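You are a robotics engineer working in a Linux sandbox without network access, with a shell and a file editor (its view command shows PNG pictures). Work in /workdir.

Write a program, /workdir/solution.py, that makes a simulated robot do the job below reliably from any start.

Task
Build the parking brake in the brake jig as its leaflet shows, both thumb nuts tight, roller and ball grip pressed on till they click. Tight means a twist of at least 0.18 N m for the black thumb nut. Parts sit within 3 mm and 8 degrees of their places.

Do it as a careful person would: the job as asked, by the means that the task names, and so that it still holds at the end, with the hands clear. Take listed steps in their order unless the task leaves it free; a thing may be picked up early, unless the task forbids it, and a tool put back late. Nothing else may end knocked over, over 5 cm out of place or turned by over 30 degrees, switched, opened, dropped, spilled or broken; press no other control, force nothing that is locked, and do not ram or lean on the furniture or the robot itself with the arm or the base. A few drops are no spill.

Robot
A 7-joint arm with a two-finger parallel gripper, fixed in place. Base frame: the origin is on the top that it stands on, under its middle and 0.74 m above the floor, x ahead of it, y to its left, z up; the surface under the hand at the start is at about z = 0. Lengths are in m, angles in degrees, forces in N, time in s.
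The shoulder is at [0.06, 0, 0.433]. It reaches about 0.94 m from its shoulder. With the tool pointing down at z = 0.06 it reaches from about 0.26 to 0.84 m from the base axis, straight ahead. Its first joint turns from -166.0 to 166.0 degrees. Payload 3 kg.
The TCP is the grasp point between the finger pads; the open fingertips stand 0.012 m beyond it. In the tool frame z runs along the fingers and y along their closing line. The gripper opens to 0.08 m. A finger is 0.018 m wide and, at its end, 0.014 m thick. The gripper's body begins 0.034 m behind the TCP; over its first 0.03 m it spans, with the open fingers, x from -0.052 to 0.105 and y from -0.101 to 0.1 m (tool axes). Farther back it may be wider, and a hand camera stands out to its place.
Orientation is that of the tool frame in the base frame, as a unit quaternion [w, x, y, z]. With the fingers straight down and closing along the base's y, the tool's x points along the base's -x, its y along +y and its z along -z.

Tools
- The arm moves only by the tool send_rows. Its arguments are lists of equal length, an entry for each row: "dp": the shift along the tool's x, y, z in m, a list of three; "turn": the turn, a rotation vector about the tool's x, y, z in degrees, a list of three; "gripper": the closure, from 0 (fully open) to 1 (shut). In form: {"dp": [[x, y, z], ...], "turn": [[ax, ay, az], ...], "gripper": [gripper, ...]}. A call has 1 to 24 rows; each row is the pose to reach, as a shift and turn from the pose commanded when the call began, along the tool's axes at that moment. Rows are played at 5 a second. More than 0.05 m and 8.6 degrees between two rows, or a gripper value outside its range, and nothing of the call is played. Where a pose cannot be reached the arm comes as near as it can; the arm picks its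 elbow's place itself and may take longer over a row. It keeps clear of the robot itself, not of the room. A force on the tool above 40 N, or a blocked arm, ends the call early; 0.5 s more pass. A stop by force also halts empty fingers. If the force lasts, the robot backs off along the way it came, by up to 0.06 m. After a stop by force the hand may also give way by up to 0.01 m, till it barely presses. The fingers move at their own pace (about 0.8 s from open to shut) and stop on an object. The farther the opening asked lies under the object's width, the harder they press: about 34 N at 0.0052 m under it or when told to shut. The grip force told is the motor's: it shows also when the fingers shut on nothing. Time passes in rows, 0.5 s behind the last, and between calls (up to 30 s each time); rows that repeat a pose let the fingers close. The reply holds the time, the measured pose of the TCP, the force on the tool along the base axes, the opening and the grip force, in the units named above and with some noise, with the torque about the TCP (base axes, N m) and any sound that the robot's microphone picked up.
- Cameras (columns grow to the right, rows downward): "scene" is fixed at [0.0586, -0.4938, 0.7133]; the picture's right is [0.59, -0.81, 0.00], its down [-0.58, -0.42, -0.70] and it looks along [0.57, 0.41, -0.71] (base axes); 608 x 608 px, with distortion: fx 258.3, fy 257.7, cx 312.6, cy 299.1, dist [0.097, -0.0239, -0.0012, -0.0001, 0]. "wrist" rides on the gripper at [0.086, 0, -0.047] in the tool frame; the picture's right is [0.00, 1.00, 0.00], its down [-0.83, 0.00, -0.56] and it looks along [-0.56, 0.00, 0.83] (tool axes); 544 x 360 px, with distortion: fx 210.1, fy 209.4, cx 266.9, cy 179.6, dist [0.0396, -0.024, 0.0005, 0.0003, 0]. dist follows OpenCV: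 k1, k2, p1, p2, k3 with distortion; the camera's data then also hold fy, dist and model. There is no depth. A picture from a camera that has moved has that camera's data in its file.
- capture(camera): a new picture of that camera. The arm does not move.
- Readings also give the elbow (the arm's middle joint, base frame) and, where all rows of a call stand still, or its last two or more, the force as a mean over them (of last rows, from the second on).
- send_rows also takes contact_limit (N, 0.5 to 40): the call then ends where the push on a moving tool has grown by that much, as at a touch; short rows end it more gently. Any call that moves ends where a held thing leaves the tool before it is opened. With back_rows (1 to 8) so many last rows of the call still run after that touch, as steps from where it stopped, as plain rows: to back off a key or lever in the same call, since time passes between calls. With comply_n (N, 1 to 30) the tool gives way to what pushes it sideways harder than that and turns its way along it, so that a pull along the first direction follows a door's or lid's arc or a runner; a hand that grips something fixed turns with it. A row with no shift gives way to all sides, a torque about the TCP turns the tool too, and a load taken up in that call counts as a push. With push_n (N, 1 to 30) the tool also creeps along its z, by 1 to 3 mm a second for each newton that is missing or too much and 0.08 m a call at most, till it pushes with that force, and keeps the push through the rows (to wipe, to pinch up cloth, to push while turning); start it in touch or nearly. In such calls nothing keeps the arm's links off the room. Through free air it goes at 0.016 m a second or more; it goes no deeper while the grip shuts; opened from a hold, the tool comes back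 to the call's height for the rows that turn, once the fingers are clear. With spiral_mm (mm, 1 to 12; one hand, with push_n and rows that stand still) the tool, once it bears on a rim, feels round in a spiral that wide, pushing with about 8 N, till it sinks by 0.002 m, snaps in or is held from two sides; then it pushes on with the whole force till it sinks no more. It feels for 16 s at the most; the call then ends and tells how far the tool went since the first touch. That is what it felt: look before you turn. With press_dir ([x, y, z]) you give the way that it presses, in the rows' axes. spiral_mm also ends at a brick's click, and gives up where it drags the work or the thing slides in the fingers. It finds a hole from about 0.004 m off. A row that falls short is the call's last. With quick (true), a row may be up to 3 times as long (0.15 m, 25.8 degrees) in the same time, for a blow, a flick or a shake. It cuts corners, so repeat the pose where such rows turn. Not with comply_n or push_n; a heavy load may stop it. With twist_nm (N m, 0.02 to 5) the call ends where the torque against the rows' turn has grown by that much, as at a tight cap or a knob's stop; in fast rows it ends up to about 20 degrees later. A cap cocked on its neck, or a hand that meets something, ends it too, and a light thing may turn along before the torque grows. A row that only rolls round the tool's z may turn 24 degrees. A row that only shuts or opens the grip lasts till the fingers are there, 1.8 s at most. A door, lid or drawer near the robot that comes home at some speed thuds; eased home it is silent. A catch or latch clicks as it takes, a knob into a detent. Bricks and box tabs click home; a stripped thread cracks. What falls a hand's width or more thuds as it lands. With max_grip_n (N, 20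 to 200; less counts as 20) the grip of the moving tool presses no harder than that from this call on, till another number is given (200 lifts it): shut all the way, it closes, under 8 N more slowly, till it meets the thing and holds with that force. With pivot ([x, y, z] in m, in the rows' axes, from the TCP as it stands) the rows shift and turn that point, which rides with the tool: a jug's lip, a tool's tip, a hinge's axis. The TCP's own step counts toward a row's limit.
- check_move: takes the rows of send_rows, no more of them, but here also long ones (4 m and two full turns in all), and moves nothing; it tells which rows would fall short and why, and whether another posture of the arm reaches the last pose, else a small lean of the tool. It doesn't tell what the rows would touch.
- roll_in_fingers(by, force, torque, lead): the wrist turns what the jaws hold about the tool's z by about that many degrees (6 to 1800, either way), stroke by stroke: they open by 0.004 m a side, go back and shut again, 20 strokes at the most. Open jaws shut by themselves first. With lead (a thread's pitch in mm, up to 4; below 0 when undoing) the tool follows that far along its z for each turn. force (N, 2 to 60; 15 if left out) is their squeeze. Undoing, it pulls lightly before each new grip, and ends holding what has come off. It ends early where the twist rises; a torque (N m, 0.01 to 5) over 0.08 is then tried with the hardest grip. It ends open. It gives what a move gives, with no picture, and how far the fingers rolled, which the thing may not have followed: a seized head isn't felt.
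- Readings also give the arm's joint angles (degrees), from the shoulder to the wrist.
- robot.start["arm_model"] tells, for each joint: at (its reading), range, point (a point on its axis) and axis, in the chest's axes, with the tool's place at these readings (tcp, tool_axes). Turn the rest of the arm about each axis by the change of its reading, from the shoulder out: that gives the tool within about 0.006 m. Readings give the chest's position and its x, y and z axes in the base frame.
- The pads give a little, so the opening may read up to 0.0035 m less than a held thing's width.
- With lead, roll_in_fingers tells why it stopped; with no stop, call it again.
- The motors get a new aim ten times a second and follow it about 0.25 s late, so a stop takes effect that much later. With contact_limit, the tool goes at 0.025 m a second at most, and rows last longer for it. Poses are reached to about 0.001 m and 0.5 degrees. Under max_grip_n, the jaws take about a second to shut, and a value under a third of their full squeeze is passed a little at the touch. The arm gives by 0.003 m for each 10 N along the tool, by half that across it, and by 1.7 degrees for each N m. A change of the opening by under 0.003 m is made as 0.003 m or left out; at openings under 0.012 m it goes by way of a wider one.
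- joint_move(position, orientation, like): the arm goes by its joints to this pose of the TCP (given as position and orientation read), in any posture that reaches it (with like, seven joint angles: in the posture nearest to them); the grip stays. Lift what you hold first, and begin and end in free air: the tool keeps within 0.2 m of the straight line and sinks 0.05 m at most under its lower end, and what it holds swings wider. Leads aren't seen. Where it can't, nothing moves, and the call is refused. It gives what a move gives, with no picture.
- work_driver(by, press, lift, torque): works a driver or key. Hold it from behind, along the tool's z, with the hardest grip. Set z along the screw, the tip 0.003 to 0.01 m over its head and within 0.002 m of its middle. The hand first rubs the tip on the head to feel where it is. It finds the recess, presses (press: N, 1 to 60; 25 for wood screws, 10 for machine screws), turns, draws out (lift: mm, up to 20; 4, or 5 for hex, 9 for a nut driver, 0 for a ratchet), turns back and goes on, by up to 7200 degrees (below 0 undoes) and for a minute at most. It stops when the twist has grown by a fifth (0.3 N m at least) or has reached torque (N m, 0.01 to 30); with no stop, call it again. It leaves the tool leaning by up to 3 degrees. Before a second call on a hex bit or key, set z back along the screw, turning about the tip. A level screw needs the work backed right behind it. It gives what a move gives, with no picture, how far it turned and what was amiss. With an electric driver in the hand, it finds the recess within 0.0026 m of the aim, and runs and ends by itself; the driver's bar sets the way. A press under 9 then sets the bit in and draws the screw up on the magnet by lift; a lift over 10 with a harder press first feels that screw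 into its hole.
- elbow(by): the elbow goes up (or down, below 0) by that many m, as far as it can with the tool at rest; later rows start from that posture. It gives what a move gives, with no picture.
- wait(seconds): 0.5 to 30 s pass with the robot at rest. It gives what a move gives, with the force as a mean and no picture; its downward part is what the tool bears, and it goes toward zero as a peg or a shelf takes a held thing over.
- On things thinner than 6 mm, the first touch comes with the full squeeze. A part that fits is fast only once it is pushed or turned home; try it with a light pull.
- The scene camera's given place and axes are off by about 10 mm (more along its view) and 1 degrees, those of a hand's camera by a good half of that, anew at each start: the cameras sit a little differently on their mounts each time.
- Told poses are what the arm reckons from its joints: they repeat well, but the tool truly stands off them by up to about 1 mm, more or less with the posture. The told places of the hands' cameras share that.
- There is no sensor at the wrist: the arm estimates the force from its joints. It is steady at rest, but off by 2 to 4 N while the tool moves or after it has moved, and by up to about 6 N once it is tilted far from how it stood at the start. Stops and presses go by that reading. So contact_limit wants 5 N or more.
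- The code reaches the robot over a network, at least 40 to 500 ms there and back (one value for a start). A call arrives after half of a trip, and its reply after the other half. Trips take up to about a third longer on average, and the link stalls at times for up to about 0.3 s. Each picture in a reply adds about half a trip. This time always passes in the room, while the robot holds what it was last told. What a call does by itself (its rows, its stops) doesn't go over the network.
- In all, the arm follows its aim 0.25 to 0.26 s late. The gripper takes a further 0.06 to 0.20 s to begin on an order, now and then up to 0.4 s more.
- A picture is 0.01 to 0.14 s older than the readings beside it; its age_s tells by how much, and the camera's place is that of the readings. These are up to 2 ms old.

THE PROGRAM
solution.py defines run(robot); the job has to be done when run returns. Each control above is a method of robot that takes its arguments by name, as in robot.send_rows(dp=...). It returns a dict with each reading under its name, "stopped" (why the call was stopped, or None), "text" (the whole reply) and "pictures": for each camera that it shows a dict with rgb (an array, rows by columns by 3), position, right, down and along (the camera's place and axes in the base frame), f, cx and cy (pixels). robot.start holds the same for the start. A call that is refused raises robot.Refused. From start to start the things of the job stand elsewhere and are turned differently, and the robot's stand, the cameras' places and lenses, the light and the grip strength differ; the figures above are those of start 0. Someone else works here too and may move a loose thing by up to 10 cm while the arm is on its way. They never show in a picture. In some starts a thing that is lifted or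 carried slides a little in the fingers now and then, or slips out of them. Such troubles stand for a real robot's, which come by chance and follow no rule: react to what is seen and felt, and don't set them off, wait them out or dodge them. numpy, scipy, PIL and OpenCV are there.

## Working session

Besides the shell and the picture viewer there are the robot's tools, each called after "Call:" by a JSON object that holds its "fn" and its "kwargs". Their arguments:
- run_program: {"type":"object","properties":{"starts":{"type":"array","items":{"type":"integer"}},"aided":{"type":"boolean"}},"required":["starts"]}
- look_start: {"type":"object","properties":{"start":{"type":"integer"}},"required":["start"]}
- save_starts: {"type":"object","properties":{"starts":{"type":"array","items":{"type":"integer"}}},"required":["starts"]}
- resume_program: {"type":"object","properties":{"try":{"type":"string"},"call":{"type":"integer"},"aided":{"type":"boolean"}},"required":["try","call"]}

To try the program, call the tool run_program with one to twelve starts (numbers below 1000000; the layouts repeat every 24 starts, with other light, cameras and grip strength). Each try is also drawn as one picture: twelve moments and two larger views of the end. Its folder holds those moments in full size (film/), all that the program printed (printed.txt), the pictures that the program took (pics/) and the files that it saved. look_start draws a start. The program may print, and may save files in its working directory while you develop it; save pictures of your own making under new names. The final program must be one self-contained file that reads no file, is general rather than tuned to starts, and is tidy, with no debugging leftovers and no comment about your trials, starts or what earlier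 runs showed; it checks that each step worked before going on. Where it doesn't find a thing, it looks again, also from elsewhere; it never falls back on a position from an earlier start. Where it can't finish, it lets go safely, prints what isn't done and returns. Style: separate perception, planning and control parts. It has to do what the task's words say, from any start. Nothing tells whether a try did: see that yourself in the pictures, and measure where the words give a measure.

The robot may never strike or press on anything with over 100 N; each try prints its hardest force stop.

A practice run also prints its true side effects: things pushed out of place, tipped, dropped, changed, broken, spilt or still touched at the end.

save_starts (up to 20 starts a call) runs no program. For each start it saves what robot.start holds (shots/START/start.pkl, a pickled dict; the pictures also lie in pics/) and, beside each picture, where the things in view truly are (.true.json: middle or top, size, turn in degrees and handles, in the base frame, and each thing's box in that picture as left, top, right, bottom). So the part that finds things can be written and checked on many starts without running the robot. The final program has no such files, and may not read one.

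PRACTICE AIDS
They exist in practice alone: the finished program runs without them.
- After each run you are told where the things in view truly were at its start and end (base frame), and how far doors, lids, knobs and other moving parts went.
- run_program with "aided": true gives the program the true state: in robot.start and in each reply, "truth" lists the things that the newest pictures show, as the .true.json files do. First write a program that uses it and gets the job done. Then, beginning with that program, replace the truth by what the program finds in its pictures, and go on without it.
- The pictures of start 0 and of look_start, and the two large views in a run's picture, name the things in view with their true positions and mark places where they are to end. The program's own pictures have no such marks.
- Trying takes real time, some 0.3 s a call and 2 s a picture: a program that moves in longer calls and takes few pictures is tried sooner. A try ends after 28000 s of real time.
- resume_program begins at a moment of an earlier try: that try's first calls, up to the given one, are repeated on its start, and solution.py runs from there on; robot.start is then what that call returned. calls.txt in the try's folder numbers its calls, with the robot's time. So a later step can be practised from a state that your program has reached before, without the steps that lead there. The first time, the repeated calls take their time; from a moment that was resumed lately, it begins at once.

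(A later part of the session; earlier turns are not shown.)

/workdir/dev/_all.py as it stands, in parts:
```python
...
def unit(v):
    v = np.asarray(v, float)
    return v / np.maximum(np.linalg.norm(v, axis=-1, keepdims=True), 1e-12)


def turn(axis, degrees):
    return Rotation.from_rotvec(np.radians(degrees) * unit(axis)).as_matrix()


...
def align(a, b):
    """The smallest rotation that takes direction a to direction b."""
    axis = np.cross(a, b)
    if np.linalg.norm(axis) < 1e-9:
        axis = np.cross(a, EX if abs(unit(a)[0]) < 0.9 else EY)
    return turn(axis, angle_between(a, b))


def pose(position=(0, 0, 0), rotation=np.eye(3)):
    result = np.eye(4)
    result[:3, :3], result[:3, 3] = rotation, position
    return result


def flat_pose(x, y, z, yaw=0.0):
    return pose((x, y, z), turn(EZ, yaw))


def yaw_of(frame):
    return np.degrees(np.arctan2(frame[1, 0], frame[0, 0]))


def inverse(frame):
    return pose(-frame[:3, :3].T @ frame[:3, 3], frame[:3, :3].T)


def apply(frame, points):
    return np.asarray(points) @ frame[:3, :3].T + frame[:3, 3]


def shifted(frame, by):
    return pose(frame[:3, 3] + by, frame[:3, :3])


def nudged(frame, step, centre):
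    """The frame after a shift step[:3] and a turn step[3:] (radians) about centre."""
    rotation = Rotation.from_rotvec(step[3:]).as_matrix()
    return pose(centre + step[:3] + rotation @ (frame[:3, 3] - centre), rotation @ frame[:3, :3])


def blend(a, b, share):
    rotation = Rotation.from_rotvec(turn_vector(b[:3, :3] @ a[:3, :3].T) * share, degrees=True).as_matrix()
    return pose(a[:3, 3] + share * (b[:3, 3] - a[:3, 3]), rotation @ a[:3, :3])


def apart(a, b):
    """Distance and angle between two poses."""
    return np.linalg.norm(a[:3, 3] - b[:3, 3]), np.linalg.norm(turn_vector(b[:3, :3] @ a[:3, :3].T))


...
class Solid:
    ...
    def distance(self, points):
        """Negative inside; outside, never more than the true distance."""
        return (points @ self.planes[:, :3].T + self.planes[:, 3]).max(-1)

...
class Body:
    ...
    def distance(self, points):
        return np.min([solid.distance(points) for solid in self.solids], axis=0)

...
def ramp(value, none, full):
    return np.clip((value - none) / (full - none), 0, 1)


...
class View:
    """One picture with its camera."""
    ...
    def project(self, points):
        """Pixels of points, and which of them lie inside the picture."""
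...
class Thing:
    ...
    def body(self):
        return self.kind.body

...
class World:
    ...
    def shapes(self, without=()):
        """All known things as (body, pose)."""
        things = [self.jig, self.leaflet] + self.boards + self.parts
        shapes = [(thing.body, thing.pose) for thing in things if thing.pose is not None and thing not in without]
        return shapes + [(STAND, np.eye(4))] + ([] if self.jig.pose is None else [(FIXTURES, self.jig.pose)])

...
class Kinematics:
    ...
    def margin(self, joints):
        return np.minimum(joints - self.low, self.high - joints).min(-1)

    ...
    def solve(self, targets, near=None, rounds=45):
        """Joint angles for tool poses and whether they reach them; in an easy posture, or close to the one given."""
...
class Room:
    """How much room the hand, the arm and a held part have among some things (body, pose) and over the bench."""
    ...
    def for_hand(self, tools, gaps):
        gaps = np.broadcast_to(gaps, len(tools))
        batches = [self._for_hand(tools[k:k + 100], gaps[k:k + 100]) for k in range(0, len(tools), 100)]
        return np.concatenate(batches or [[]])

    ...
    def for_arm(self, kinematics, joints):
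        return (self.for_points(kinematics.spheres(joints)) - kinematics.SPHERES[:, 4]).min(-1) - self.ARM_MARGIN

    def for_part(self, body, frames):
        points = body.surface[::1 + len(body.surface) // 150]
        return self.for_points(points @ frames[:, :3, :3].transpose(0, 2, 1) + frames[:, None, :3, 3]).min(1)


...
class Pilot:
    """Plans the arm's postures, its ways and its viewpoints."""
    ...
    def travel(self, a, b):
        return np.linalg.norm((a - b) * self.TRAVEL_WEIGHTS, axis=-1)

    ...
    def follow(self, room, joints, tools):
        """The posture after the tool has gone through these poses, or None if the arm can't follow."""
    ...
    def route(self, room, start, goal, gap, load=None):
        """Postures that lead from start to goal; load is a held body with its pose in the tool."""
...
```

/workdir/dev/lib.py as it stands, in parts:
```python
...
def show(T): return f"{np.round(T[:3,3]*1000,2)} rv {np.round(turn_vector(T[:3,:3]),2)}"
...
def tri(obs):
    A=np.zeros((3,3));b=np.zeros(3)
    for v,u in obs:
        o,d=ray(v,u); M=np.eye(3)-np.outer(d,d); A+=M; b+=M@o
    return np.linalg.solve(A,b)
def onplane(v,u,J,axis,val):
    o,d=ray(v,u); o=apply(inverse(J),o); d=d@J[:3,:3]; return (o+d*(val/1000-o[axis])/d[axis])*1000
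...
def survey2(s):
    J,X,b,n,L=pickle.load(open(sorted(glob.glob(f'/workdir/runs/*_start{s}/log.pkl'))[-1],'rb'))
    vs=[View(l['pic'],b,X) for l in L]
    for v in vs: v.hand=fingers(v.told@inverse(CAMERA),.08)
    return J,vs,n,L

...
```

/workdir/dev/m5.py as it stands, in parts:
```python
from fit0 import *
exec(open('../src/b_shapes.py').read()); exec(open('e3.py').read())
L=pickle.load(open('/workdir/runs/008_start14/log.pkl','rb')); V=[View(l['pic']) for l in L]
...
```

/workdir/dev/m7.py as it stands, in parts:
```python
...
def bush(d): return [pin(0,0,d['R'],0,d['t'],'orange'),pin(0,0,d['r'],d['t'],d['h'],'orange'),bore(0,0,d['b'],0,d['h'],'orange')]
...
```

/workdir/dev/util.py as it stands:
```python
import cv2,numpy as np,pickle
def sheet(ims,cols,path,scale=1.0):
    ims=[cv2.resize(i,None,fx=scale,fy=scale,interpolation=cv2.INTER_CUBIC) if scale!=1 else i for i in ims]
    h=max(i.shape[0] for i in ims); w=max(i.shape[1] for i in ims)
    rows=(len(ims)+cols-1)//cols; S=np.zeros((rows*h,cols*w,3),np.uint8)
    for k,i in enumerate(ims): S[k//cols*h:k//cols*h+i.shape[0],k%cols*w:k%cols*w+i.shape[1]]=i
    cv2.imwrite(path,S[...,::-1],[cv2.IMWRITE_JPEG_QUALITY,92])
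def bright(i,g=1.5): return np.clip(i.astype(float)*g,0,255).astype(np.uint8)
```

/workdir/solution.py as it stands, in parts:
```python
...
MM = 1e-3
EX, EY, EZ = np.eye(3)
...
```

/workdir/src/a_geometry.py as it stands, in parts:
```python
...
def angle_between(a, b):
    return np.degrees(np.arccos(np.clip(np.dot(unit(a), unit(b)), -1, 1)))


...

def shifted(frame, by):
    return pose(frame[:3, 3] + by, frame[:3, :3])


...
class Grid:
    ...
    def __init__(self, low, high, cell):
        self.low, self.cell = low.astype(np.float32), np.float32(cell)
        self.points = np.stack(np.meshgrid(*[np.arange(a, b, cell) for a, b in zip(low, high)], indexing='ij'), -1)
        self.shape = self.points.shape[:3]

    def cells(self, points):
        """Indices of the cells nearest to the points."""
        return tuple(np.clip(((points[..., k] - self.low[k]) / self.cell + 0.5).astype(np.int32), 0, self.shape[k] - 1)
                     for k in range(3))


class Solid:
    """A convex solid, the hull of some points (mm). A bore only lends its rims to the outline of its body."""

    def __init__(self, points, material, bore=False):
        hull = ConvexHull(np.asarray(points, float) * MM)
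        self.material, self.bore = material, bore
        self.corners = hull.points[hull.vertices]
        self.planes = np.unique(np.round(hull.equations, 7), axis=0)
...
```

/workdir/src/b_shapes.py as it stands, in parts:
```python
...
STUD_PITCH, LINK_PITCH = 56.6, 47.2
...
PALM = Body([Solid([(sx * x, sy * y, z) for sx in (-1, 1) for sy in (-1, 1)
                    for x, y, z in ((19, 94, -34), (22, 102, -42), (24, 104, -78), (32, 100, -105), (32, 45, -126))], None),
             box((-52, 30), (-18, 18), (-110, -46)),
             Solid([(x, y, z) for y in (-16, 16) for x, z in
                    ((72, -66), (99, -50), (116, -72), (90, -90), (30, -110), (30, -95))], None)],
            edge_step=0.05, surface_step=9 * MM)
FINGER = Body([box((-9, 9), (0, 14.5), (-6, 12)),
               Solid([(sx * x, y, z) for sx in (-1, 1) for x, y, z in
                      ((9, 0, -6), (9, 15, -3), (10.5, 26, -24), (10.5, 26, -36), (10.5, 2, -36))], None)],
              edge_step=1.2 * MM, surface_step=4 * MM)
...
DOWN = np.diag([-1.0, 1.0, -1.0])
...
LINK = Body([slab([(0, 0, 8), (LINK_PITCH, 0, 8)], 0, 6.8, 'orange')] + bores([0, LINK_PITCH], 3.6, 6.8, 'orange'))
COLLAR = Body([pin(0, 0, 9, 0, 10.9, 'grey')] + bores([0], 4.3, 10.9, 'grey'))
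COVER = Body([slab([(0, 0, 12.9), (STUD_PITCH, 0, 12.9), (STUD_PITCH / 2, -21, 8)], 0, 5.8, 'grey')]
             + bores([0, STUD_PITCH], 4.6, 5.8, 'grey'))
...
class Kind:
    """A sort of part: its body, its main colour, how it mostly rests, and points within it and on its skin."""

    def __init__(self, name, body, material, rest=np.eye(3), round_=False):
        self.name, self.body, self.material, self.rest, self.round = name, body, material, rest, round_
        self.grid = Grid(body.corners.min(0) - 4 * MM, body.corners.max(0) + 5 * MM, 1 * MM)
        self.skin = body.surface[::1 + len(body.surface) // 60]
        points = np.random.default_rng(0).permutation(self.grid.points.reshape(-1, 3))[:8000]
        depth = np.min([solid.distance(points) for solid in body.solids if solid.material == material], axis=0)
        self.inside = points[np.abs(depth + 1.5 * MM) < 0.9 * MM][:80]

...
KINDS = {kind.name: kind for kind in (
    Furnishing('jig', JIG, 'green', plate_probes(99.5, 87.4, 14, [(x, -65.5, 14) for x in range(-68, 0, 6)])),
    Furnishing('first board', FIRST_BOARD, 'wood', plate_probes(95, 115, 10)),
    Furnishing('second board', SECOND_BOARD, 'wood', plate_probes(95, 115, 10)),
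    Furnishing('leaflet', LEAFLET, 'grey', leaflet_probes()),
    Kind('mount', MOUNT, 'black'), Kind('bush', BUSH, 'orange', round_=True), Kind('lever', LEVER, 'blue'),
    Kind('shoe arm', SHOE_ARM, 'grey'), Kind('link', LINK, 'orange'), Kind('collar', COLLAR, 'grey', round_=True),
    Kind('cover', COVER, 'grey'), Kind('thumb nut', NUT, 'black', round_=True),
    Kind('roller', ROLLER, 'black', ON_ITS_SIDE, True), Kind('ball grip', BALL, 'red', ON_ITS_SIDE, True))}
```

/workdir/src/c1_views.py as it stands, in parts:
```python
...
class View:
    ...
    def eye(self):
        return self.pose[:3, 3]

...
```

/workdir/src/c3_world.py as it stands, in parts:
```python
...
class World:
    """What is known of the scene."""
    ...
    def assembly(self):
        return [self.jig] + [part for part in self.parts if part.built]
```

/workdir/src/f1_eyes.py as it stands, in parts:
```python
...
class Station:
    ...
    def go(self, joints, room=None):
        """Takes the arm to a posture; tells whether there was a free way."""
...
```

View /workdir/dev/v/a.jpg

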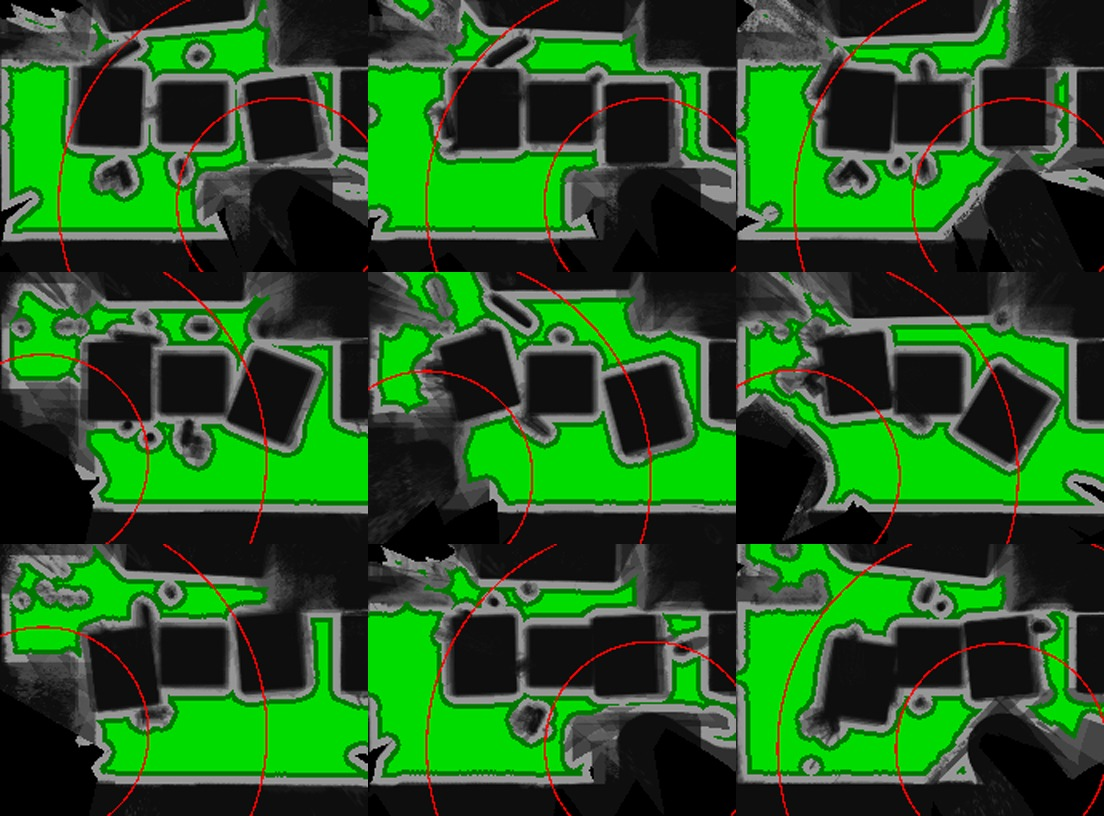

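```bash
cd /workdir/dev && cat > t18.py <<'E'
from lib import *
J,vs,n,L=survey2(57)
for l in L[:4]:
    p=l['pic']; print({k:(np.array(p[k]).tolist()) for k in ('position','right','along','age_s')}, l['tool'][:3,3].tolist(),l['q'].tolist())
st=pickle.load(open(f'/workdir/shots/1/start.pkl','rb')); print(st['text'][:900]); print(st['pictures']['wrist'].keys())
E
OMP_NUM_THREADS=1 python3 t18.py
```

```text
{'position': [0.4194, 0.0961, 0.5201], 'right': [-0.5032, 0.8642, -0.0001], 'along': [0.102, 0.0594, -0.993], 'age_s': 0.044} [0.4659, 0.1237, 0.4383] [19.5, -4.4, -0.2, 120.2, -5.0, 91.3, -9.7]
{'position': [0.3846, 0.2167, 0.2084], 'right': [-0.4996, -0.8663, -0.0006], 'along': [-0.5177, 0.2991, -0.8015], 'age_s': 0.038} [0.3081, 0.261, 0.1644] [42.5, 7.7, 4.7, 161.8, 9.5, 11.2, -112.1]
{'position': [0.1764, 0.3363, 0.2073], 'right': [0.4971, 0.8677, -0.0011], 'along': [0.5224, -0.3003, -0.7981], 'age_s': 0.052} [0.2524, 0.2928, 0.1637] [63.9, 7.0, -8.2, 163.8, -11.2, 9.4, 96.6]
{'position': [0.3579, 0.4096, 0.1834], 'right': [0.8656, -0.5008, -0.0012], 'along': [-0.3663, -0.6316, -0.6833], 'age_s': 0.038} [0.3103, 0.3283, 0.1557] [48.8, 16.5, 3.7, 144.4, -4.9, 31.8, -182.9]
time: 0.0
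position: [0.4718, -0.1136, 0.3089]
orientation: [0.0, 0.0, 1.0, 0.0]
force: [0.0, 0.0, 0.0]
moment: [0.0, 0.0, 0.0]
finger_gap: 0.08
gripper_force: 0.1
joint angles: [22.9, -11.9, -39.3, 149.4, -11.6, 40.5, -6.9]
elbow: [0.078, -0.049, 0.7549]
chest position: [-0.0001, -0.0001, 0.4331]
chest axes: [[1.0, 0.0, 0.0], [0.0, 1.0, 0.0], [0.0, 0.0, 1.0]]
dict_keys(['position', 'right', 'down', 'along', 'f', 'cx', 'cy', 'fy', 'dist', 'model', 'age_s', 'rgb'])
```

```bash
cd /workdir
cat > src/d3_grips.py <<'E'


# ======================================================================================================================
# Planning: grips, and where to take and put a part
# ======================================================================================================================

# Where a part can be held: the place (mm), the closing line, the width there (mm) and what speaks against it.
SITES = {
    'mount': [((40, 32.45, 22), EY, 36.3, 0), ((47, 43, 25), EX, 32, 1.5), ((47, 40, 16.9), EZ, 33.8, 2),
              ((16, 0, 3.75), EY, 28.4, 2)],
    'bush': [((0, 0, 9), EY, 12.1, 0), ((0, 0, 13), EY, 12.1, 0.3), ((0, 0, 1.6), EY, 20, 2)],
    'lever': [((x, 0, 5), EY, 17.8, cost) for x, cost in ((-21, 0), (-32, 0.3), (-45, 0.8), (-60, 1.5), (20, 1))]
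    + [((-35, 0, 4.95), EZ, 9.9, 1), ((-96.2, 0, 18), EX, 7, 3)],
    'shoe arm': [((x, 0, 5), EY, 18, cost) for x, cost in ((21, 0), (31, 0.3), (43, 0.8), (55, 1.5))]
    + [((24, 0, 4.95), EZ, 9.9, 1)] + [((73, 0, 33), turn(EZ, yaw) @ EX, 9.7, 2) for yaw in range(0, 180, 30)],
    'link': [((x, 0, 3.4), EY, 16, cost) for x, cost in ((23.6, 0), (15, 0.1), (8, 0.3), (2, 1))]
    + [((23.6, 0, 3.4), EX, 63.2, 2), ((23.6, 0, 3.4), EZ, 6.8, 1)],
    'collar': [((0, 0, 5.45), EY, 18, 0)],
    'cover': [((x, -8.05, 2.9), EY, 41.9, cost) for x, cost in ((28.3, 0), (25, 0.1), (22.5, 0.3))]
    + [((28.3, -4, 2.9), EZ, 5.8, 1)],
    'thumb nut': [((0, 0, 11), EY, 26, 0)],
    'roller': [((0, 0, z), EY, 22.2, cost) for z, cost in ((23, 0.2), (31, 0), (38, 0.1))],
    'ball grip': [((0, 0, 21.5), EY, 31.4, 0)]}

# Turns that leave a part as it was, apart from the spins of the round ones: the centre (mm) and the axes.
FLIPS = {'link': ((LINK_PITCH / 2, 0, 3.4), (EX, EY, EZ)), 'cover': ((STUD_PITCH / 2, 0, 2.9), (EY,)),
         'collar': ((0, 0, 5.45), (EY,))}


def lean_of(tools):
    """How far tools lean from pointing straight down."""
    return np.degrees(np.arccos(np.clip(-tools[..., 2, 2], -1, 1)))


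def likenesses(kind, frame):
    """All the poses in which the part would look as it does in this one."""
    centre, axes = FLIPS.get(kind.name, ((0, 0, 0), ()))
    frames = [frame] + [frame @ nudged(np.eye(4), np.r_[0, 0, 0, np.pi * axis], np.array(centre) * MM) for axis in axes]
    if kind.round:
        downhill = [yaw_of(pose(rotation=frame[:3, :3].T[:, [2, 0, 1]])) for frame in frames]
        frames = [frame @ flat_pose(0, 0, 0, yaw + spin) for frame, yaw in zip(frames, downhill) for spin in range(0, 360, 15)]
    return np.array(frames)


class Grips:
    """The ways to hold a sort of part: tool poses in the part's frame, the widths held and costs. A skew grip meets
    the faces at an angle; it serves only to put the part down somewhere better."""
    DEPTHS = np.array([0, 3, 5, 7, 8, 9, 10, 11, 12]) * MM

    def __init__(self, kind):
        rows = [row for site in SITES[kind.name] for row in self._at_site(kind, *site)]
        self.frames, self.widths, self.costs, self.skew = map(np.array, zip(*rows))

    def _at_site(self, kind, place, closing, width, cost):
        place, width = np.array(place) * MM, width * MM
        x, z = np.meshgrid(*[np.arange(-25, 25.1, 0.7) * MM] * 2)
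        plane, rows = np.c_[x.ravel(), 0 * x.ravel(), z.ravel()], []
        upright = align(EY, closing) @ DOWN

        def within(y):
            return plane[kind.body.distance(place + (plane + y * EY) @ upright.T) < 0]

        faces = [within(side * (width / 2 - 0.4 * MM)) for side in (1, -1)]
        bulges = np.vstack([within(side * (width / 2 + 0.7 * MM)) for side in (1, -1)])
        for tilt, depth in itertools.product(range(0, 360, 10), self.DEPTHS):
            def on_pad(points, margin, back):
                local = points @ turn(EY, tilt) + depth * EZ
                return np.sum((np.abs(local[:, 0]) < 8.5 * MM + margin) & (local[:, 2] < 11.5 * MM + margin)
                              & (local[:, 2] > -back))

            if not on_pad(bulges, 1.3 * MM, 1):
                rows.append((upright @ turn(EY, tilt), depth, min(on_pad(face, 0, 5.5 * MM) for face in faces)))
        most = max(area for *_, area in rows)
        for (axes, depth, area), roll in itertools.product(rows, [0] if kind.round else [0, -15, 15, -30, 30]):
            for half_turn in [0] if kind.round else [0, 180]:
                if area > 0.3 * most:
                    rotation = axes @ turn(EX, roll) @ turn(EZ, half_turn)
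                    yield (pose(place - depth * rotation[:, 2], rotation), width + abs(roll) * 0.12 * MM,
                           cost + 2.5 * (1 - area / most) ** 2 + 20 * abs(depth - 3 * MM) + abs(roll) / 10, roll != 0)


class Reach:
    """A tool pose at a part or a place, the opening of the fingers there, and the way out: its poses, and the arm's
    posture at its end."""

    def __init__(self, tool, gap, way, joints):
        self.tool, self.gap, self.way, self.joints = tool, gap, way, joints


class Planner:
    """Chooses how to take a part and how to put it on its seat or aside."""
    RISE, LET_GO, SNUG = 0.055, 5 * MM, 0.7 * MM
    LEAN_LIMITS = ((55, 42, 16), (40, 30, 10), (25, 20, 5), (0, 0, 0))

    def __init__(self, pilot):
        self.pilot, self.grips = pilot, {name: Grips(KINDS[name]) for name in SITES}

    def rate(self, room, tools, gaps):
        """Costs and postures for the open hand to be at the tool poses; the cost is infinite where it can't."""
        gaps, costs, joints = np.broadcast_to(gaps, len(tools)), np.full(len(tools), np.inf), np.zeros((len(tools), 7))
        free = np.flatnonzero(room.for_hand(tools, gaps) > self.SNUG)
        above = room.for_hand(tools[free] + 4 * MM * pose(EZ, 0 * np.eye(3)) * (np.arange(4) < 3)[:, None], gaps[free])
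        joints[free], costs[free] = self.pilot.postures(room, tools[free])
        costs[free] = 0.7 * costs[free] + 3 * ramp(above, 4.5 * MM, 0) ** 2 + (lean_of(tools[free]) / 45) ** 2
        return costs, joints

    def ways_out(self, tool):
        low = shifted(tool, 0.012 * EZ)
        yield [shifted(tool, self.RISE * EZ)]
        yield [low, shifted(low, -self.RISE * tool[:3, 2])]
        for angle in (0, 45, -45, 90, -90):
            aside = shifted(low, 0.04 * turn(EZ, angle) @ unit(tool[:3, 3] * (1, 1, 0)))
            yield [low, aside, shifted(aside, self.RISE * EZ)]

    def reach(self, room, tool, gap, joints, ways, load=None):
        """The first of the ways that is free for the hand, the arm and a load (room, body, its pose in the tool)."""
        for way in ways:
            tools = np.array([blend(a, b, share) for a, b in zip([tool] + way, way)
                              for share in np.linspace(0, 1, 2 + int(apart(a, b)[0] / 0.006))[1:]])
            if room.for_hand(tools, gap).min() < self.SNUG:
                continue
            if load and load[0].for_part(load[1], tools[1:] @ load[2]).min() < 1 * MM:
                continue
            top = self.pilot.follow(room, joints, list(tools[2::3]) + way[-1:])
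            if top is not None:
                return Reach(tool, gap, way, top)
        return None

    def seatings(self, room, kind, seat, grips, widths):
        """For each grip: the cost of the best way to set the part on its seat, with the tool's pose, the posture and
        the height above the seat at which the hand has to let go."""
        tools = likenesses(kind, seat.pose)[::2 if kind.round else 1, None] @ grips
        best = [(np.inf, None, None, 0)] * len(grips)
        for short in (0, 2 * MM, 4 * MM):
            wanted = (lean_of(tools) <= seat.lean) & [cost > 600 * short + 0.5 for cost, *_ in best]
            index, chosen = np.nonzero(wanted)[1], tools[wanted]
            chosen[:, 2, 3] += short
            costs, joints = self.rate(room, chosen, widths[index] + self.LET_GO)
            costs += 600 * short + (lean_of(chosen) / 15) ** 2 + seat.wrist_cost * ((joints[:, 6] + 45) / 90) ** 2
            for k, *option in zip(index, costs, chosen, joints):
                best[k] = min(best[k], (*option, short), key=lambda entry: entry[0])
        return best

    def set_downs(self, body, grips, width):
        """Tool orientations that set the part down on the bench as nearly upright as the hand allows, with their costs."""
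        ups, costs, best = grips[:, 2, :3], np.full(len(grips), np.inf), np.zeros((len(grips), 3, 3))
        pitch, roll = np.degrees(np.arctan2(ups[:, 0], -ups[:, 2])), np.degrees(np.arcsin(np.clip(ups[:, 1], -1, 1)))
        hand = np.vstack([PALM.corners, FINGER.corners + (width + self.LET_GO) / 2 * EY])
        hand, corners = np.vstack([hand, hand * (1, -1, 1)]), body.corners[::3]
        for ahead, back, side in self.LEAN_LIMITS:
            p, r = np.radians(np.clip(pitch, -back, ahead)), np.radians(np.clip(roll, -side, side))
            up = np.c_[np.sin(p) * np.cos(r), np.sin(r), -np.cos(p) * np.cos(r)]
            bottom = np.einsum('nji,ni,nkj->nk', grips[:, :3, :3], up, corners - grips[:, None, :3, 3]).min(1)
            tilt, lean = (np.degrees(np.arccos(np.clip(value, -1, 1))) for value in (np.sum(up * ups, 1), -up[:, 2]))
            cost = 3 * ramp(tilt, 1, 10) + tilt / 10 + (lean / 35) ** 2
            better = ((up @ hand.T).min(1) - bottom > 1.2 * MM) & (cost < costs)
            across = unit(np.cross(up, EX))
            costs[better], best[better] = cost[better], np.stack([np.cross(across, up), across, up], 1)[better]
        return costs, best

    def taking(self, world, part, seat, joints):
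        """The best way to take a part, for its seat if it can go straight there: the reach and the width held."""
        grips, room, others = self.grips[part.kind.name], Room(world.shapes()), Room(world.shapes([part]))
        frames = likenesses(part.kind, part.pose)
        for skew, spare in ((False, 9 * MM), (False, 5 * MM), (True, 9 * MM)):
            tools = frames[:, None] @ grips.frames
            wanted = (lean_of(tools) < 62) & (np.abs(tools[..., 2, 1]) < 0.45) & (grips.skew == skew) & (tools[..., 2, 3] > 0.008)
            index, tools = np.nonzero(wanted)[1], tools[wanted]
            gaps = np.minimum(grips.widths[index] + spare, 0.08)
            costs, postures = self.rate(room, tools, gaps)
            used = np.unique(index[costs < np.inf])
            if not len(used):
                continue
            onward = np.full(len(grips.frames), np.inf)
            onward[used] = 6 + self.set_downs(part.body, grips.frames[used], grips.widths[used].max())[0]
            if seat and not skew:
                direct = self.seatings(others, part.kind, seat, grips.frames[used], grips.widths[used])
                onward[used] = np.minimum(onward[used], [cost for cost, *_ in direct])
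            costs += grips.costs[index] + onward[index] + 0.2 * self.pilot.travel(postures, joints)
            for k in np.argsort(costs)[:min(40, np.sum(costs < np.inf))]:
                load = others, part.body, inverse(tools[k]) @ part.pose
                reach = self.reach(room, tools[k], gaps[k], postures[k], self.ways_out(tools[k]), load)
                if reach and self.pilot.route(room, joints, reach.joints, gaps[k]):
                    reach.cost = costs[k]
                    return reach, grips.widths[index[k]]
        return None, 0

    def seating(self, room, part, seat, held_at, width):
        """The way to put the held part on its seat, and the height above it at which to let go."""
        cost, tool, joints, short = self.seatings(room, part.kind, seat, inverse(held_at)[None], np.array([width]))[0]
        if cost == np.inf:
            return None, 0
        above = shifted(tool, (seat.entry + 0.02 - short) * EZ)
        return self.reach(room, tool, width + self.LET_GO, joints, [[above]]), short

    def parking(self, room, part, held_at, width, spots, joints):
        """The way to put the held part down on one of the spots of bare bench."""
        axes = self.set_downs(part.body, inverse(held_at)[None], width)[1][0]
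        spare = room.for_points_above(spots) - part.body.radius
        bearing = np.abs(np.linalg.norm(spots[:, :2], axis=1) - 0.5)
        worth = 4 * ramp(spare, 0.06, 0.01) + (bearing / 0.12) ** 2 + 2 * np.linalg.norm(spots - part.centre, axis=1)
        for spot in spots[np.argsort(worth)[:np.sum(spare > 0.01)]][:60:3]:
            tools = np.array([pose(rotation=turn(EZ, yaw) @ axes) for yaw in range(0, 360, 30)])
            for tool in tools:
                frame = tool @ held_at
                tool[:3, 3] = spot - np.r_[apply(frame, part.body.centre)[:2], apply(frame, part.body.corners)[:, 2].min()]
            costs, postures = self.rate(room, tools, width + self.LET_GO)
            costs += 0.5 * self.pilot.travel(postures, joints) + 30 * (Room.PLENTY - room.aloft().for_hand(tools, 0.05))
            for k in np.argsort(costs)[:np.sum(costs < np.inf)]:
                reach = self.reach(room, tools[k], width + self.LET_GO, postures[k], self.ways_out(tools[k]))
                if reach and self.pilot.route(room, joints, reach.joints, width, (part.body, held_at)):
                    return reach
        return None
E
```

```text
(no output)
```

```bash
cd /workdir && python3 - <<'E'
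import re
p='src/a_geometry.py'; s=open(p).read()
s=s.replace('''def shifted(frame, by):
    return pose(frame[:3, 3] + by, frame[:3, :3])
''','''def shifted(frames, by):
    frames = np.array(frames, float)
    frames[..., :3, 3] += by
    return frames
''')
open(p,'w').write(s)
p='src/d3_grips.py'; s=open(p).read()
a=s.index('# Turns that leave a part'); b=s.index('def lean_of')
s=s[:a]+'\n'+s[b:]
a=s.index('def likenesses'); b=s.index('class Grips')
s=s[:a]+s[b:]
s=s.replace("tools[free] + 4 * MM * pose(EZ, 0 * np.eye(3)) * (np.arange(4) < 3)[:, None]","shifted(tools[free], 4 * MM * EZ)")
s=s.replace("likenesses(kind, seat.pose)","kind.likenesses(seat.pose)").replace("likenesses(part.kind, part.pose)","part.kind.likenesses(part.pose)")
s=s.replace('''            index, chosen = np.nonzero(wanted)[1], tools[wanted]
            chosen[:, 2, 3] += short
''','''            index, chosen = np.nonzero(wanted)[1], shifted(tools[wanted], short * EZ)
''')
s=s.replace("room.for_points_above(spots)","room.tree.query(spots)[0]").replace(" + 30 * (Room.PLENTY - room.aloft().for_hand(tools, 0.05))","")
s=s.replace("LEAN_LIMITS = ((55, 42, 16), (40, 30, 10), (25, 20, 5), (0, 0, 0))","LEAN_LIMITS = ((62, 42, 16), (50, 35, 12), (40, 28, 8), (25, 20, 4), (0, 0, 0))")
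s=s.replace('''            if load and load[0].for_part(load[1], tools[1:] @ load[2]).min() < 1 * MM:
''','''            if load and load[len(way) > 1].for_part(load[2], tools[1:] @ load[3]).min() < 1 * MM:
''')
s=s.replace('''        """The first of the ways that is free for the hand, the arm and a load (room, body, its pose in the tool)."""''',
'''        """The first of the ways that is free for the hand, the arm and a load (the room above it, the room round it,
        its body, its pose in the tool)."""''')
s=s.replace('''        frames = part.kind.likenesses(part.pose)
''','''        overhead = Room(world.shapes([part] + world.boards + world.assembly()))
        frames = part.kind.likenesses(part.pose)
''').replace("load = others, part.body","load = overhead, others, part.body")
open(p,'w').write(s)

p='src/b_shapes.py'; s=open(p).read()
s=s.replace('''    def __init__(self, name, body, material, rest=np.eye(3), round_=False):
        self.name, self.body, self.material, self.rest, self.round = name, body, material, rest, round_
''','''    def __init__(self, name, body, material, rest=np.eye(3), round_=False, flips=()):
        self.name, self.body, self.material, self.rest, self.round = name, body, material, rest, round_
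        self.flips = [np.eye(4)] + [nudged(np.eye(4), np.r_[0, 0, 0, np.pi * axis], body.centre) for axis in flips]
''')
s=s.replace('''.astype(np.float32)


class Furnishing''','''.astype(np.float32)

    def likenesses(self, frame):
        """The poses in which the part is just as it is in this one."""
        frames = frame @ np.array(self.flips)
        if not self.round:
            return frames
        return np.array([frame @ flat_pose(0, 0, 0, np.degrees(np.arctan2(frame[2, 1], frame[2, 0])) + spin)
                         for frame in frames for spin in range(0, 360, 15)])

    def likeness_near(self, frame, other):
        """The likeness of a pose that is turned least from another pose."""
        frame = min(self.likenesses(frame), key=lambda likeness: apart(likeness, other)[1])
        return pose(frame[:3, 3], align(other[:3, 2], frame[:3, 2]) @ other[:3, :3]) if self.round else frame


class Furnishing''')
s=s.replace('''Kind('link', LINK, 'orange'), Kind('collar', COLLAR, 'grey', round_=True),
    Kind('cover', COVER, 'grey'), Kind('thumb nut\'''','''Kind('link', LINK, 'orange', flips=(EX, EY, EZ)),
    Kind('collar', COLLAR, 'grey', round_=True, flips=(EY,)), Kind('cover', COVER, 'grey', flips=(EY,)),
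    Kind('thumb nut\'''')
open(p,'w').write(s)
E
cat > src/d4_seats.py <<'E'


class Seat:
    """Where a part of some kind goes, what bears it there, how far above that it meets its pins, and how far the
    tool may lean as it puts it there."""

    def __init__(self, name, frame, bearers, entry, lean=25):
        self.name, self.pose, self.bearers, self.entry, self.lean = name, frame, bearers, entry * MM, lean
        self.wrist_cost = 1.0 if name == 'thumb nut' else 0.0


def point_on(thing, x, y, z):
    return apply(thing.pose, np.array([x, y, z]) * MM)


def level_pose(origin, towards):
    return flat_pose(*origin, np.degrees(np.arctan2(*(towards - origin)[1::-1])))


def seats(world):
    """The leaflet's steps in their order. Each seat is worked out from where the parts before it really sit."""
    def on_stud(stud, height, towards=None):
        origin = point_on(mount, stud, 0, height)
        return pose(origin, mount.pose[:3, :3]) if towards is None else level_pose(origin, point_on(jig, *towards, 0))

    jig, studs = world.jig, (0, STUD_PITCH)
    yield Seat('mount', jig.pose @ flat_pose(-8.3 * MM, 4.55 * MM, 14 * MM), [jig], 9.4)
    mount, = world.built('mount')
    for stud in studs:
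        yield Seat('bush', on_stud(stud, 7.5), [mount], 42.5)
    bushes = sorted(world.built('bush'), key=lambda bush: np.linalg.norm(bush.centre - mount.pose[:3, 3]))
    yield Seat('lever', on_stud(0, 10.7, (-64.35, 51.95)) @ flat_pose(0, 0, 0, 180), [mount, bushes[0]], 39.3)
    yield Seat('shoe arm', on_stud(STUD_PITCH, 10.7, (58.15, -52.65)), [mount, bushes[1]], 39.3)
    (lever,), (shoe_arm,) = world.built('lever'), world.built('shoe arm')
    first, second = point_on(lever, 28.3, 0, 9.9), point_on(shoe_arm, 40.6, 0, 9.9)
    yield Seat('link', level_pose((first + second) / 2, second) @ flat_pose(-LINK_PITCH / 2 * MM, 0, 0),
               [lever, shoe_arm], 10.7)
    for stud in studs:
        yield Seat('collar', on_stud(stud, 21.1), [mount], 28.9)
    yield Seat('cover', on_stud(0, 32), [mount], 18)
    for stud in studs:
        yield Seat('thumb nut', on_stud(stud, 37.8), [mount] + world.built('cover'), 12.2, lean=6)
    yield Seat('roller', pose(point_on(shoe_arm, 73, 0, 9.9)), [shoe_arm], 36.4, lean=12)
    yield Seat('ball grip', pose(point_on(lever, -96.2, 0, 9.9)), [lever], 14.5, lean=12)
E
cat >> src/c3_world.py <<'E'

    def built(self, name):
        return [part for part in self.parts if part.built and part.kind.name == name]

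    def loose(self):
        return [part for part in self.parts if not part.built and part.pose is not None]
E
cat > dev/p1.py <<'E'
"""offline planner test on detected worlds"""
from lib import *
def world_of(s):
    J,W=pickle.load(open(f'/workdir/dev/w{s}.pkl','rb')); w=World(); w.jig.pose=J
    for n,T in W:
        t=next(t for t in [w.leaflet]+w.boards+w.parts if t.kind.name==n and t.pose is None)
        t.pose=max(T@np.array(t.kind.flips),key=lambda F:F[2,2]) if t in w.parts else T
    return w
if __name__=='__main__':
  t0=time.time(); PL=None
  for s in map(int,sys.argv[1:]):
    w=world_of(s); st=pickle.load(open(f'/workdir/shots/{s%24}/start.pkl','rb')); pilot=Pilot(st)
    PL=PL or Planner(pilot); PL.pilot=pilot; q=np.array(st['joint angles']); t0=time.time(); msg=f'{s}({s%24}):'
    g=np.stack(np.meshgrid(np.arange(-.45,.45,.02),np.arange(-.33,-.13,.02)),-1).reshape(-1,2); spots=apply(w.jig.pose,np.c_[g,0*g[:,0]]); spots[:,2]=0
    def move(p,seat):
        global msg
        for k in range(4):
            r,wd=PL.taking(w,p,seat,q)
            if r is None: msg+=f' {p.kind.name}:NOGRIP'; return False
            H=inverse(r.tool)@p.pose; room=Room(w.shapes([p])); tag=f'{lean_of(r.tool):.0f}'+(f'w{len(r.way)}' if len(r.way)>1 else '')
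            r2,short=PL.seating(room,p,seat,H,wd) if seat else (None,0)
            if r2: msg+=f' {p.kind.name[:4]}[{tag}>{lean_of(r2.tool):.0f}{"s%d"%(short*1000) if short else ""} c{r.cost:.1f}]'; return True
            r2=PL.parking(room,p,H,wd,spots,r.joints)
            if r2 is None: msg+=f' {p.kind.name}:NOPARK'; return False
            p.pose=r2.tool@H; msg+=f' {p.kind.name[:4]}({tag}>P{lean_of(r2.tool):.0f} t{angle_between(p.pose[:3,2],EZ):.0f})'
            if not seat: return True
    for p in w.loose():
        c=apply(inverse(w.jig.pose),apply(p.pose,p.body.corners))
        if np.any((abs(c[:,0])<.1)&(abs(c[:,1])<.088)) and p.kind.name!='mount': move(p,None)
    msg+=' |'
    for seat in seats(w):
        p=next((p for p in w.parts if p.kind.name==seat.name and not p.built))
        if p.pose is not None: move(p,seat)
        p.pose,p.built=seat.pose,True
    print(msg,f't{time.time()-t0:.0f}',flush=True)
E
cd dev; OMP_NUM_THREADS=1 python3 p1.py 57 63
```

```text
57(9): bush(0>P0 t0) thumb nut:NOPARK shoe(0>P0 t0) | moun[10w3>10 c3.1] bush[0w3>0 c0.7] bush[0>0 c0.2] leve[7>0 c0.4] shoe[0w3>0 c1.2] link(40>P25 t15) link(25w3>P25 t15) link(25w3>P25 t15) link(25w3>P25 t15) coll[20w3>20s2 c3.0] coll(40>P25 t15) coll[7w3>20 c2.8] cove(50>P40 t10) cover:NOGRIP thum[0>0 c0.1] thumb nut:NOGRIP roll(24>P62 t48) roll(13w3>P40 t0) roll[10w3>10 c0.9] ball grip:NOPARK t70
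63(15): ball(18>P62 t28) bush(0>P0 t0) roll(1>P62 t28) thum(4>P0 t0) | moun[0>0 c0.5] bush[0w3>0 c0.6] bush[39>0 c1.9] leve[0>0 c0.4] shoe(0>P0 t0) shoe(15>P15 t0) shoe(20>P20 t0) shoe(20>P20 t0) link:NOGRIP coll[20w2>20 c2.9] coll[31w2>20 c5.4] cover:NOGRIP thum[6>0 c0.2] thumb nut:NOGRIP roller:NOGRIP ball(14w3>P20 t0) ball[10w3>10 c0.7] t87
```

```bash
cd /workdir/dev && cat > p2.py <<'E'
from p1 import *
s=57
w=world_of(s); st=pickle.load(open(f'/workdir/shots/{s%24}/start.pkl','rb')); pilot=Pilot(st); t0=time.time(); PL=Planner(pilot); print('init',time.time()-t0,{n:len(g.frames) for n,g in PL.grips.items()}); q=np.array(st['joint angles'])
for p in w.parts: print(p.kind.name,show(inverse(w.jig.pose)@p.pose),np.linalg.norm(p.centre[:2]).round(2))
seat=next(seats(w)); p=w.parts[8]
import cProfile,pstats
pr=cProfile.Profile(); pr.enable(); r,wd=PL.taking(w,p,seat,q); pr.disable(); pstats.Stats(pr).sort_stats('cumtime').print_stats(12)
room=Room(w.shapes()); T=np.array([shifted(r.tool,z*EZ) for z in np.arange(0,.056,.006)]); print(room.for_hand(T,r.gap)*1000)
ov=Room(w.shapes([p]+w.boards+w.assembly())); print(ov.for_part(p.body,T@inverse(r.tool)@p.pose)*1000)
j=pilot.postures(room,r.tool[None])[0][0]; print(j,pilot.follow(room,j,T))
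E
OMP_NUM_THREADS=1 python3 p2.py 2>&1 | cut -c1-170
```

```text
init 3.527616500854492 {'mount': 10290, 'bush': 402, 'lever': 16880, 'shoe arm': 27390, 'link': 19170, 'collar': 324, 'cover': 11900, 'thumb nut': 324, 'roller': 970, 'ba
link [338.59 -96.65  19.28] rv [   0.11   -0.01 -171.79] 0.19
cover [277.7  -26.02  19.04] rv [-0.01 -0.07  8.2 ] 0.25
collar [208.04 -57.55  19.06] rv [-0.03 -0.07 48.08] 0.24
collar [ 216.17 -112.34   19.24] rv [   0.1    -0.02 -156.49] 0.18
lever [-254.12  153.26    8.12] rv [  -2.92   -8.88 -146.98] 0.68
ball grip [176.08  47.63  22.47] rv [ 53.32  68.65 -62.68] 0.33
bush [ 21.2  -35.37  14.28] rv [   0.11   -0.   -177.25] 0.36
bush [-198.55   78.45   10.02] rv [-0.06 -0.06 85.49] 0.6
mount [-205.11 -215.18    0.07] rv [ -0.07  -0.05 108.15] 0.52
roller [ -37.98 -140.75   11.6 ] rv [ 68.46  64.17 -44.48] 0.34
thumb nut [ 14.02 166.81  -0.19] rv [-0.01 -0.07 18.47] 0.52
thumb nut [47.14 37.54 13.67] rv [   0.08   -0.04 -127.91] 0.4
shoe arm [-45.03  24.4   14.1 ] rv [   0.1    -0.02 -162.06] 0.47
         348100 function calls in 1.449 seconds

   Ordered by: cumulative time
   List reduced from 203 to 12 due to restriction <12>

   ncalls  tottime  percall  cumtime  percall filename:lineno(function)
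        1    0.001    0.001    1.449    1.449 /workdir/dev/_all.py:1257(taking)
       86    0.001    0.000    0.954    0.011 /workdir/dev/_all.py:1003(for_hand)
       92    0.086    0.001    0.950    0.010 /workdir/dev/_all.py:1008(_for_hand)
       11    0.004    0.000    0.802    0.073 /workdir/dev/_all.py:1211(reach)
       92    0.232    0.003    0.670    0.007 /workdir/dev/_all.py:1026(hand_distance)
        4    0.000    0.000    0.623    0.156 /workdir/dev/_all.py:1194(rate)
    22677    0.428    0.000    0.428    0.000 {method 'reduce' of 'numpy.ufunc' objects}
    12643    0.004    0.000    0.381    0.000 {method 'max' of 'numpy.ndarray' objects}
     6309    0.112    0.000    0.371    0.000 /workdir/dev/_all.py:127(distance)
      289    0.013    0.000    0.219    0.001 /workdir/dev/_all.py:991(from_large)
      105    0.125    0.001    0.190    0.002 /workdir/dev/_all.py:1000(for_points)


[ 4.5   4.5   4.5   6.6  11.97 16.99 22.15 27.71 30.   30.  ]
[ 0.32  6.32 12.32 18.32 24.32 30.32 36.32 42.32 48.32 54.32]
[ 77.96  45.8    6.09 126.08  -0.3   -0.72 -25.69] None
```

```bash
cd /workdir/dev && cat >> p2.py <<'E'
K=pilot.kinematics
for t in T:
    j,ok=K.solve(t,j); print(j,ok,K.margin(j),room.for_arm(K,j),apart(K.tool(j[0]),t)); j=j[0]
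print(K.low,K.high)
E
OMP_NUM_THREADS=1 python3 p2.py 2>&1 | tail -12| cut -c1-190
```

```text
[ 77.96  45.8    6.09 126.08  -0.3   -0.72 -25.69] None
[[ 77.96  45.8    6.09 126.08  -0.3   -0.72 -25.69]] [ True] [32.28] [0.01] (np.float64(2.342840229615247e-16), np.float64(1.8872355973444362e-14))
[[ 77.88  44.81   6.18 126.63  -0.27  -0.29 -25.66]] [ True] [32.71] [0.] (np.float64(5.0883932911354044e-05), np.float64(0.0022902685339750983))
[[ 77.8   43.82   6.28 127.17  -0.24   0.17 -25.63]] [ True] [33.17] [0.] (np.float64(5.118163836519751e-05), np.float64(0.0024652939726789737))
[[ 77.7   42.82   6.39 127.69  -0.21   0.65 -25.6 ]] [ True] [33.65] [-0.] (np.float64(5.116214669708127e-05), np.float64(0.00257247497530359))
[[ 77.61  41.83   6.5  128.19  -0.18   1.13 -25.58]] [ True] [34.13] [-0.] (np.float64(5.113311474694223e-05), np.float64(0.002680745810081081))
[[ 77.5   40.85   6.61 128.68  -0.14   1.63 -25.55]] [ True] [34.63] [-0.01] (np.float64(5.1089381028620986e-05), np.float64(0.0027912459363982492))
[[ 77.4   39.86   6.73 129.15  -0.11   2.15 -25.53]] [ True] [35.15] [-0.01] (np.float64(5.103078312091079e-05), np.float64(0.002903631401137359))
[[ 77.29  38.87   6.86 129.61  -0.07   2.68 -25.51]] [ True] [35.68] [-0.01] (np.float64(5.095727006564787e-05), np.float64(0.003017417236641267))
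[[ 77.17  37.89   6.99 130.05  -0.02   3.22 -25.49]] [ True] [36.22] [-0.01] (np.float64(5.08688037326511e-05), np.float64(0.0031319873948265093))
[[ 77.05  36.91   7.13 130.48   0.02   3.77 -25.47]] [ True] [36.77] [-0.01] (np.float64(5.076535649974892e-05), np.float64(0.003246578604285515))
[-164.  -99. -164.    6. -164.  -33. -209.] [164.  99. 164. 174. 164. 179. 119.]
```

```bash
cd /workdir/dev && cat > t19.py <<'E'
from lib import *
ims=[]
for s in (1,2,3,5,9,12):
    st=pickle.load(open(f'/workdir/shots/{s}/start.pkl','rb')); v=View(st['pictures']['scene'],np.ones(3)); im=bright(v.rgb,1.3).copy()
    P=np.array([(-.012,.203,z) for z in np.arange(.1,1.2,.1)]); u,ok=v.project(P)
    for a in u[ok]: cv2.circle(im,tuple(int(x) for x in a),3,(255,0,0),-1)
    ims.append(im); print(s,v.eye)
sheet(ims,3,'v/a.jpg',.7)
E
OMP_NUM_THREADS=1 python3 t19.py
```

```text
1 [ 0.06 -0.49  0.55]
2 [ 0.22 -0.49  0.71]
3 [0.4  0.49 0.55]
5 [0.22 0.64 0.71]
9 [0.22 0.64 0.55]
12 [0.4  0.49 0.71]
```

View /workdir/dev/v/a.jpg

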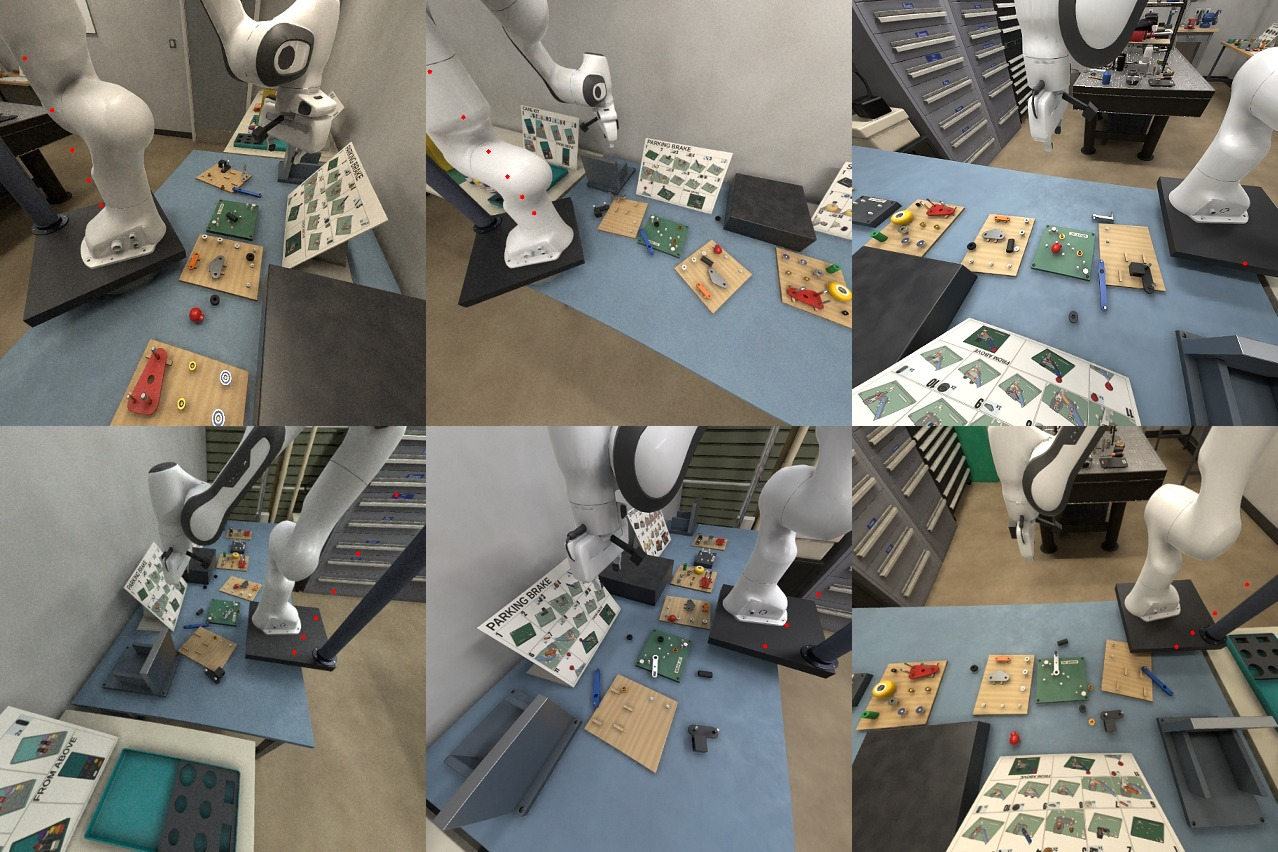

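```bash
cd /workdir/dev && cat > t19.py <<'E'
from lib import *
V={s:View(pickle.load(open(f'/workdir/shots/{s}/start.pkl','rb'))['pictures']['scene'],np.ones(3)) for s in (1,2,3,5,9,12)}
obs=[(V[5],(463,334)),(V[9],(560,339)),(V[12],(513,303)),(V[1],(72,319)),(V[2],(85,320))]
for v,u in obs: print(onplane(v,u,np.eye(4),2,108))
p=tri(obs); print(p*1000); ims=[]
for s,v in V.items():
    im=bright(v.rgb,1.6).copy(); P=np.array([(p[0],p[1],z) for z in np.arange(.1,1.2,.1)]+list(itertools.product((-.14,.151),(-.133,.219),(.104,)))); u,ok=v.project(P)
    for a in u[ok]: cv2.circle(im,tuple(int(x) for x in a),3,(255,0,0),-1)
    ims.append(im)
sheet(ims,3,'v/a.jpg',.6)
E
OMP_NUM_THREADS=1 python3 t19.py
```

```text
[-114.52  223.56  108.  ]
[-136.49  221.66  108.  ]
[-140.1   178.15  108.  ]
[-147.25  167.83  108.  ]
[-184.28  207.65  108.  ]
[-153.33  193.22   94.33]
```

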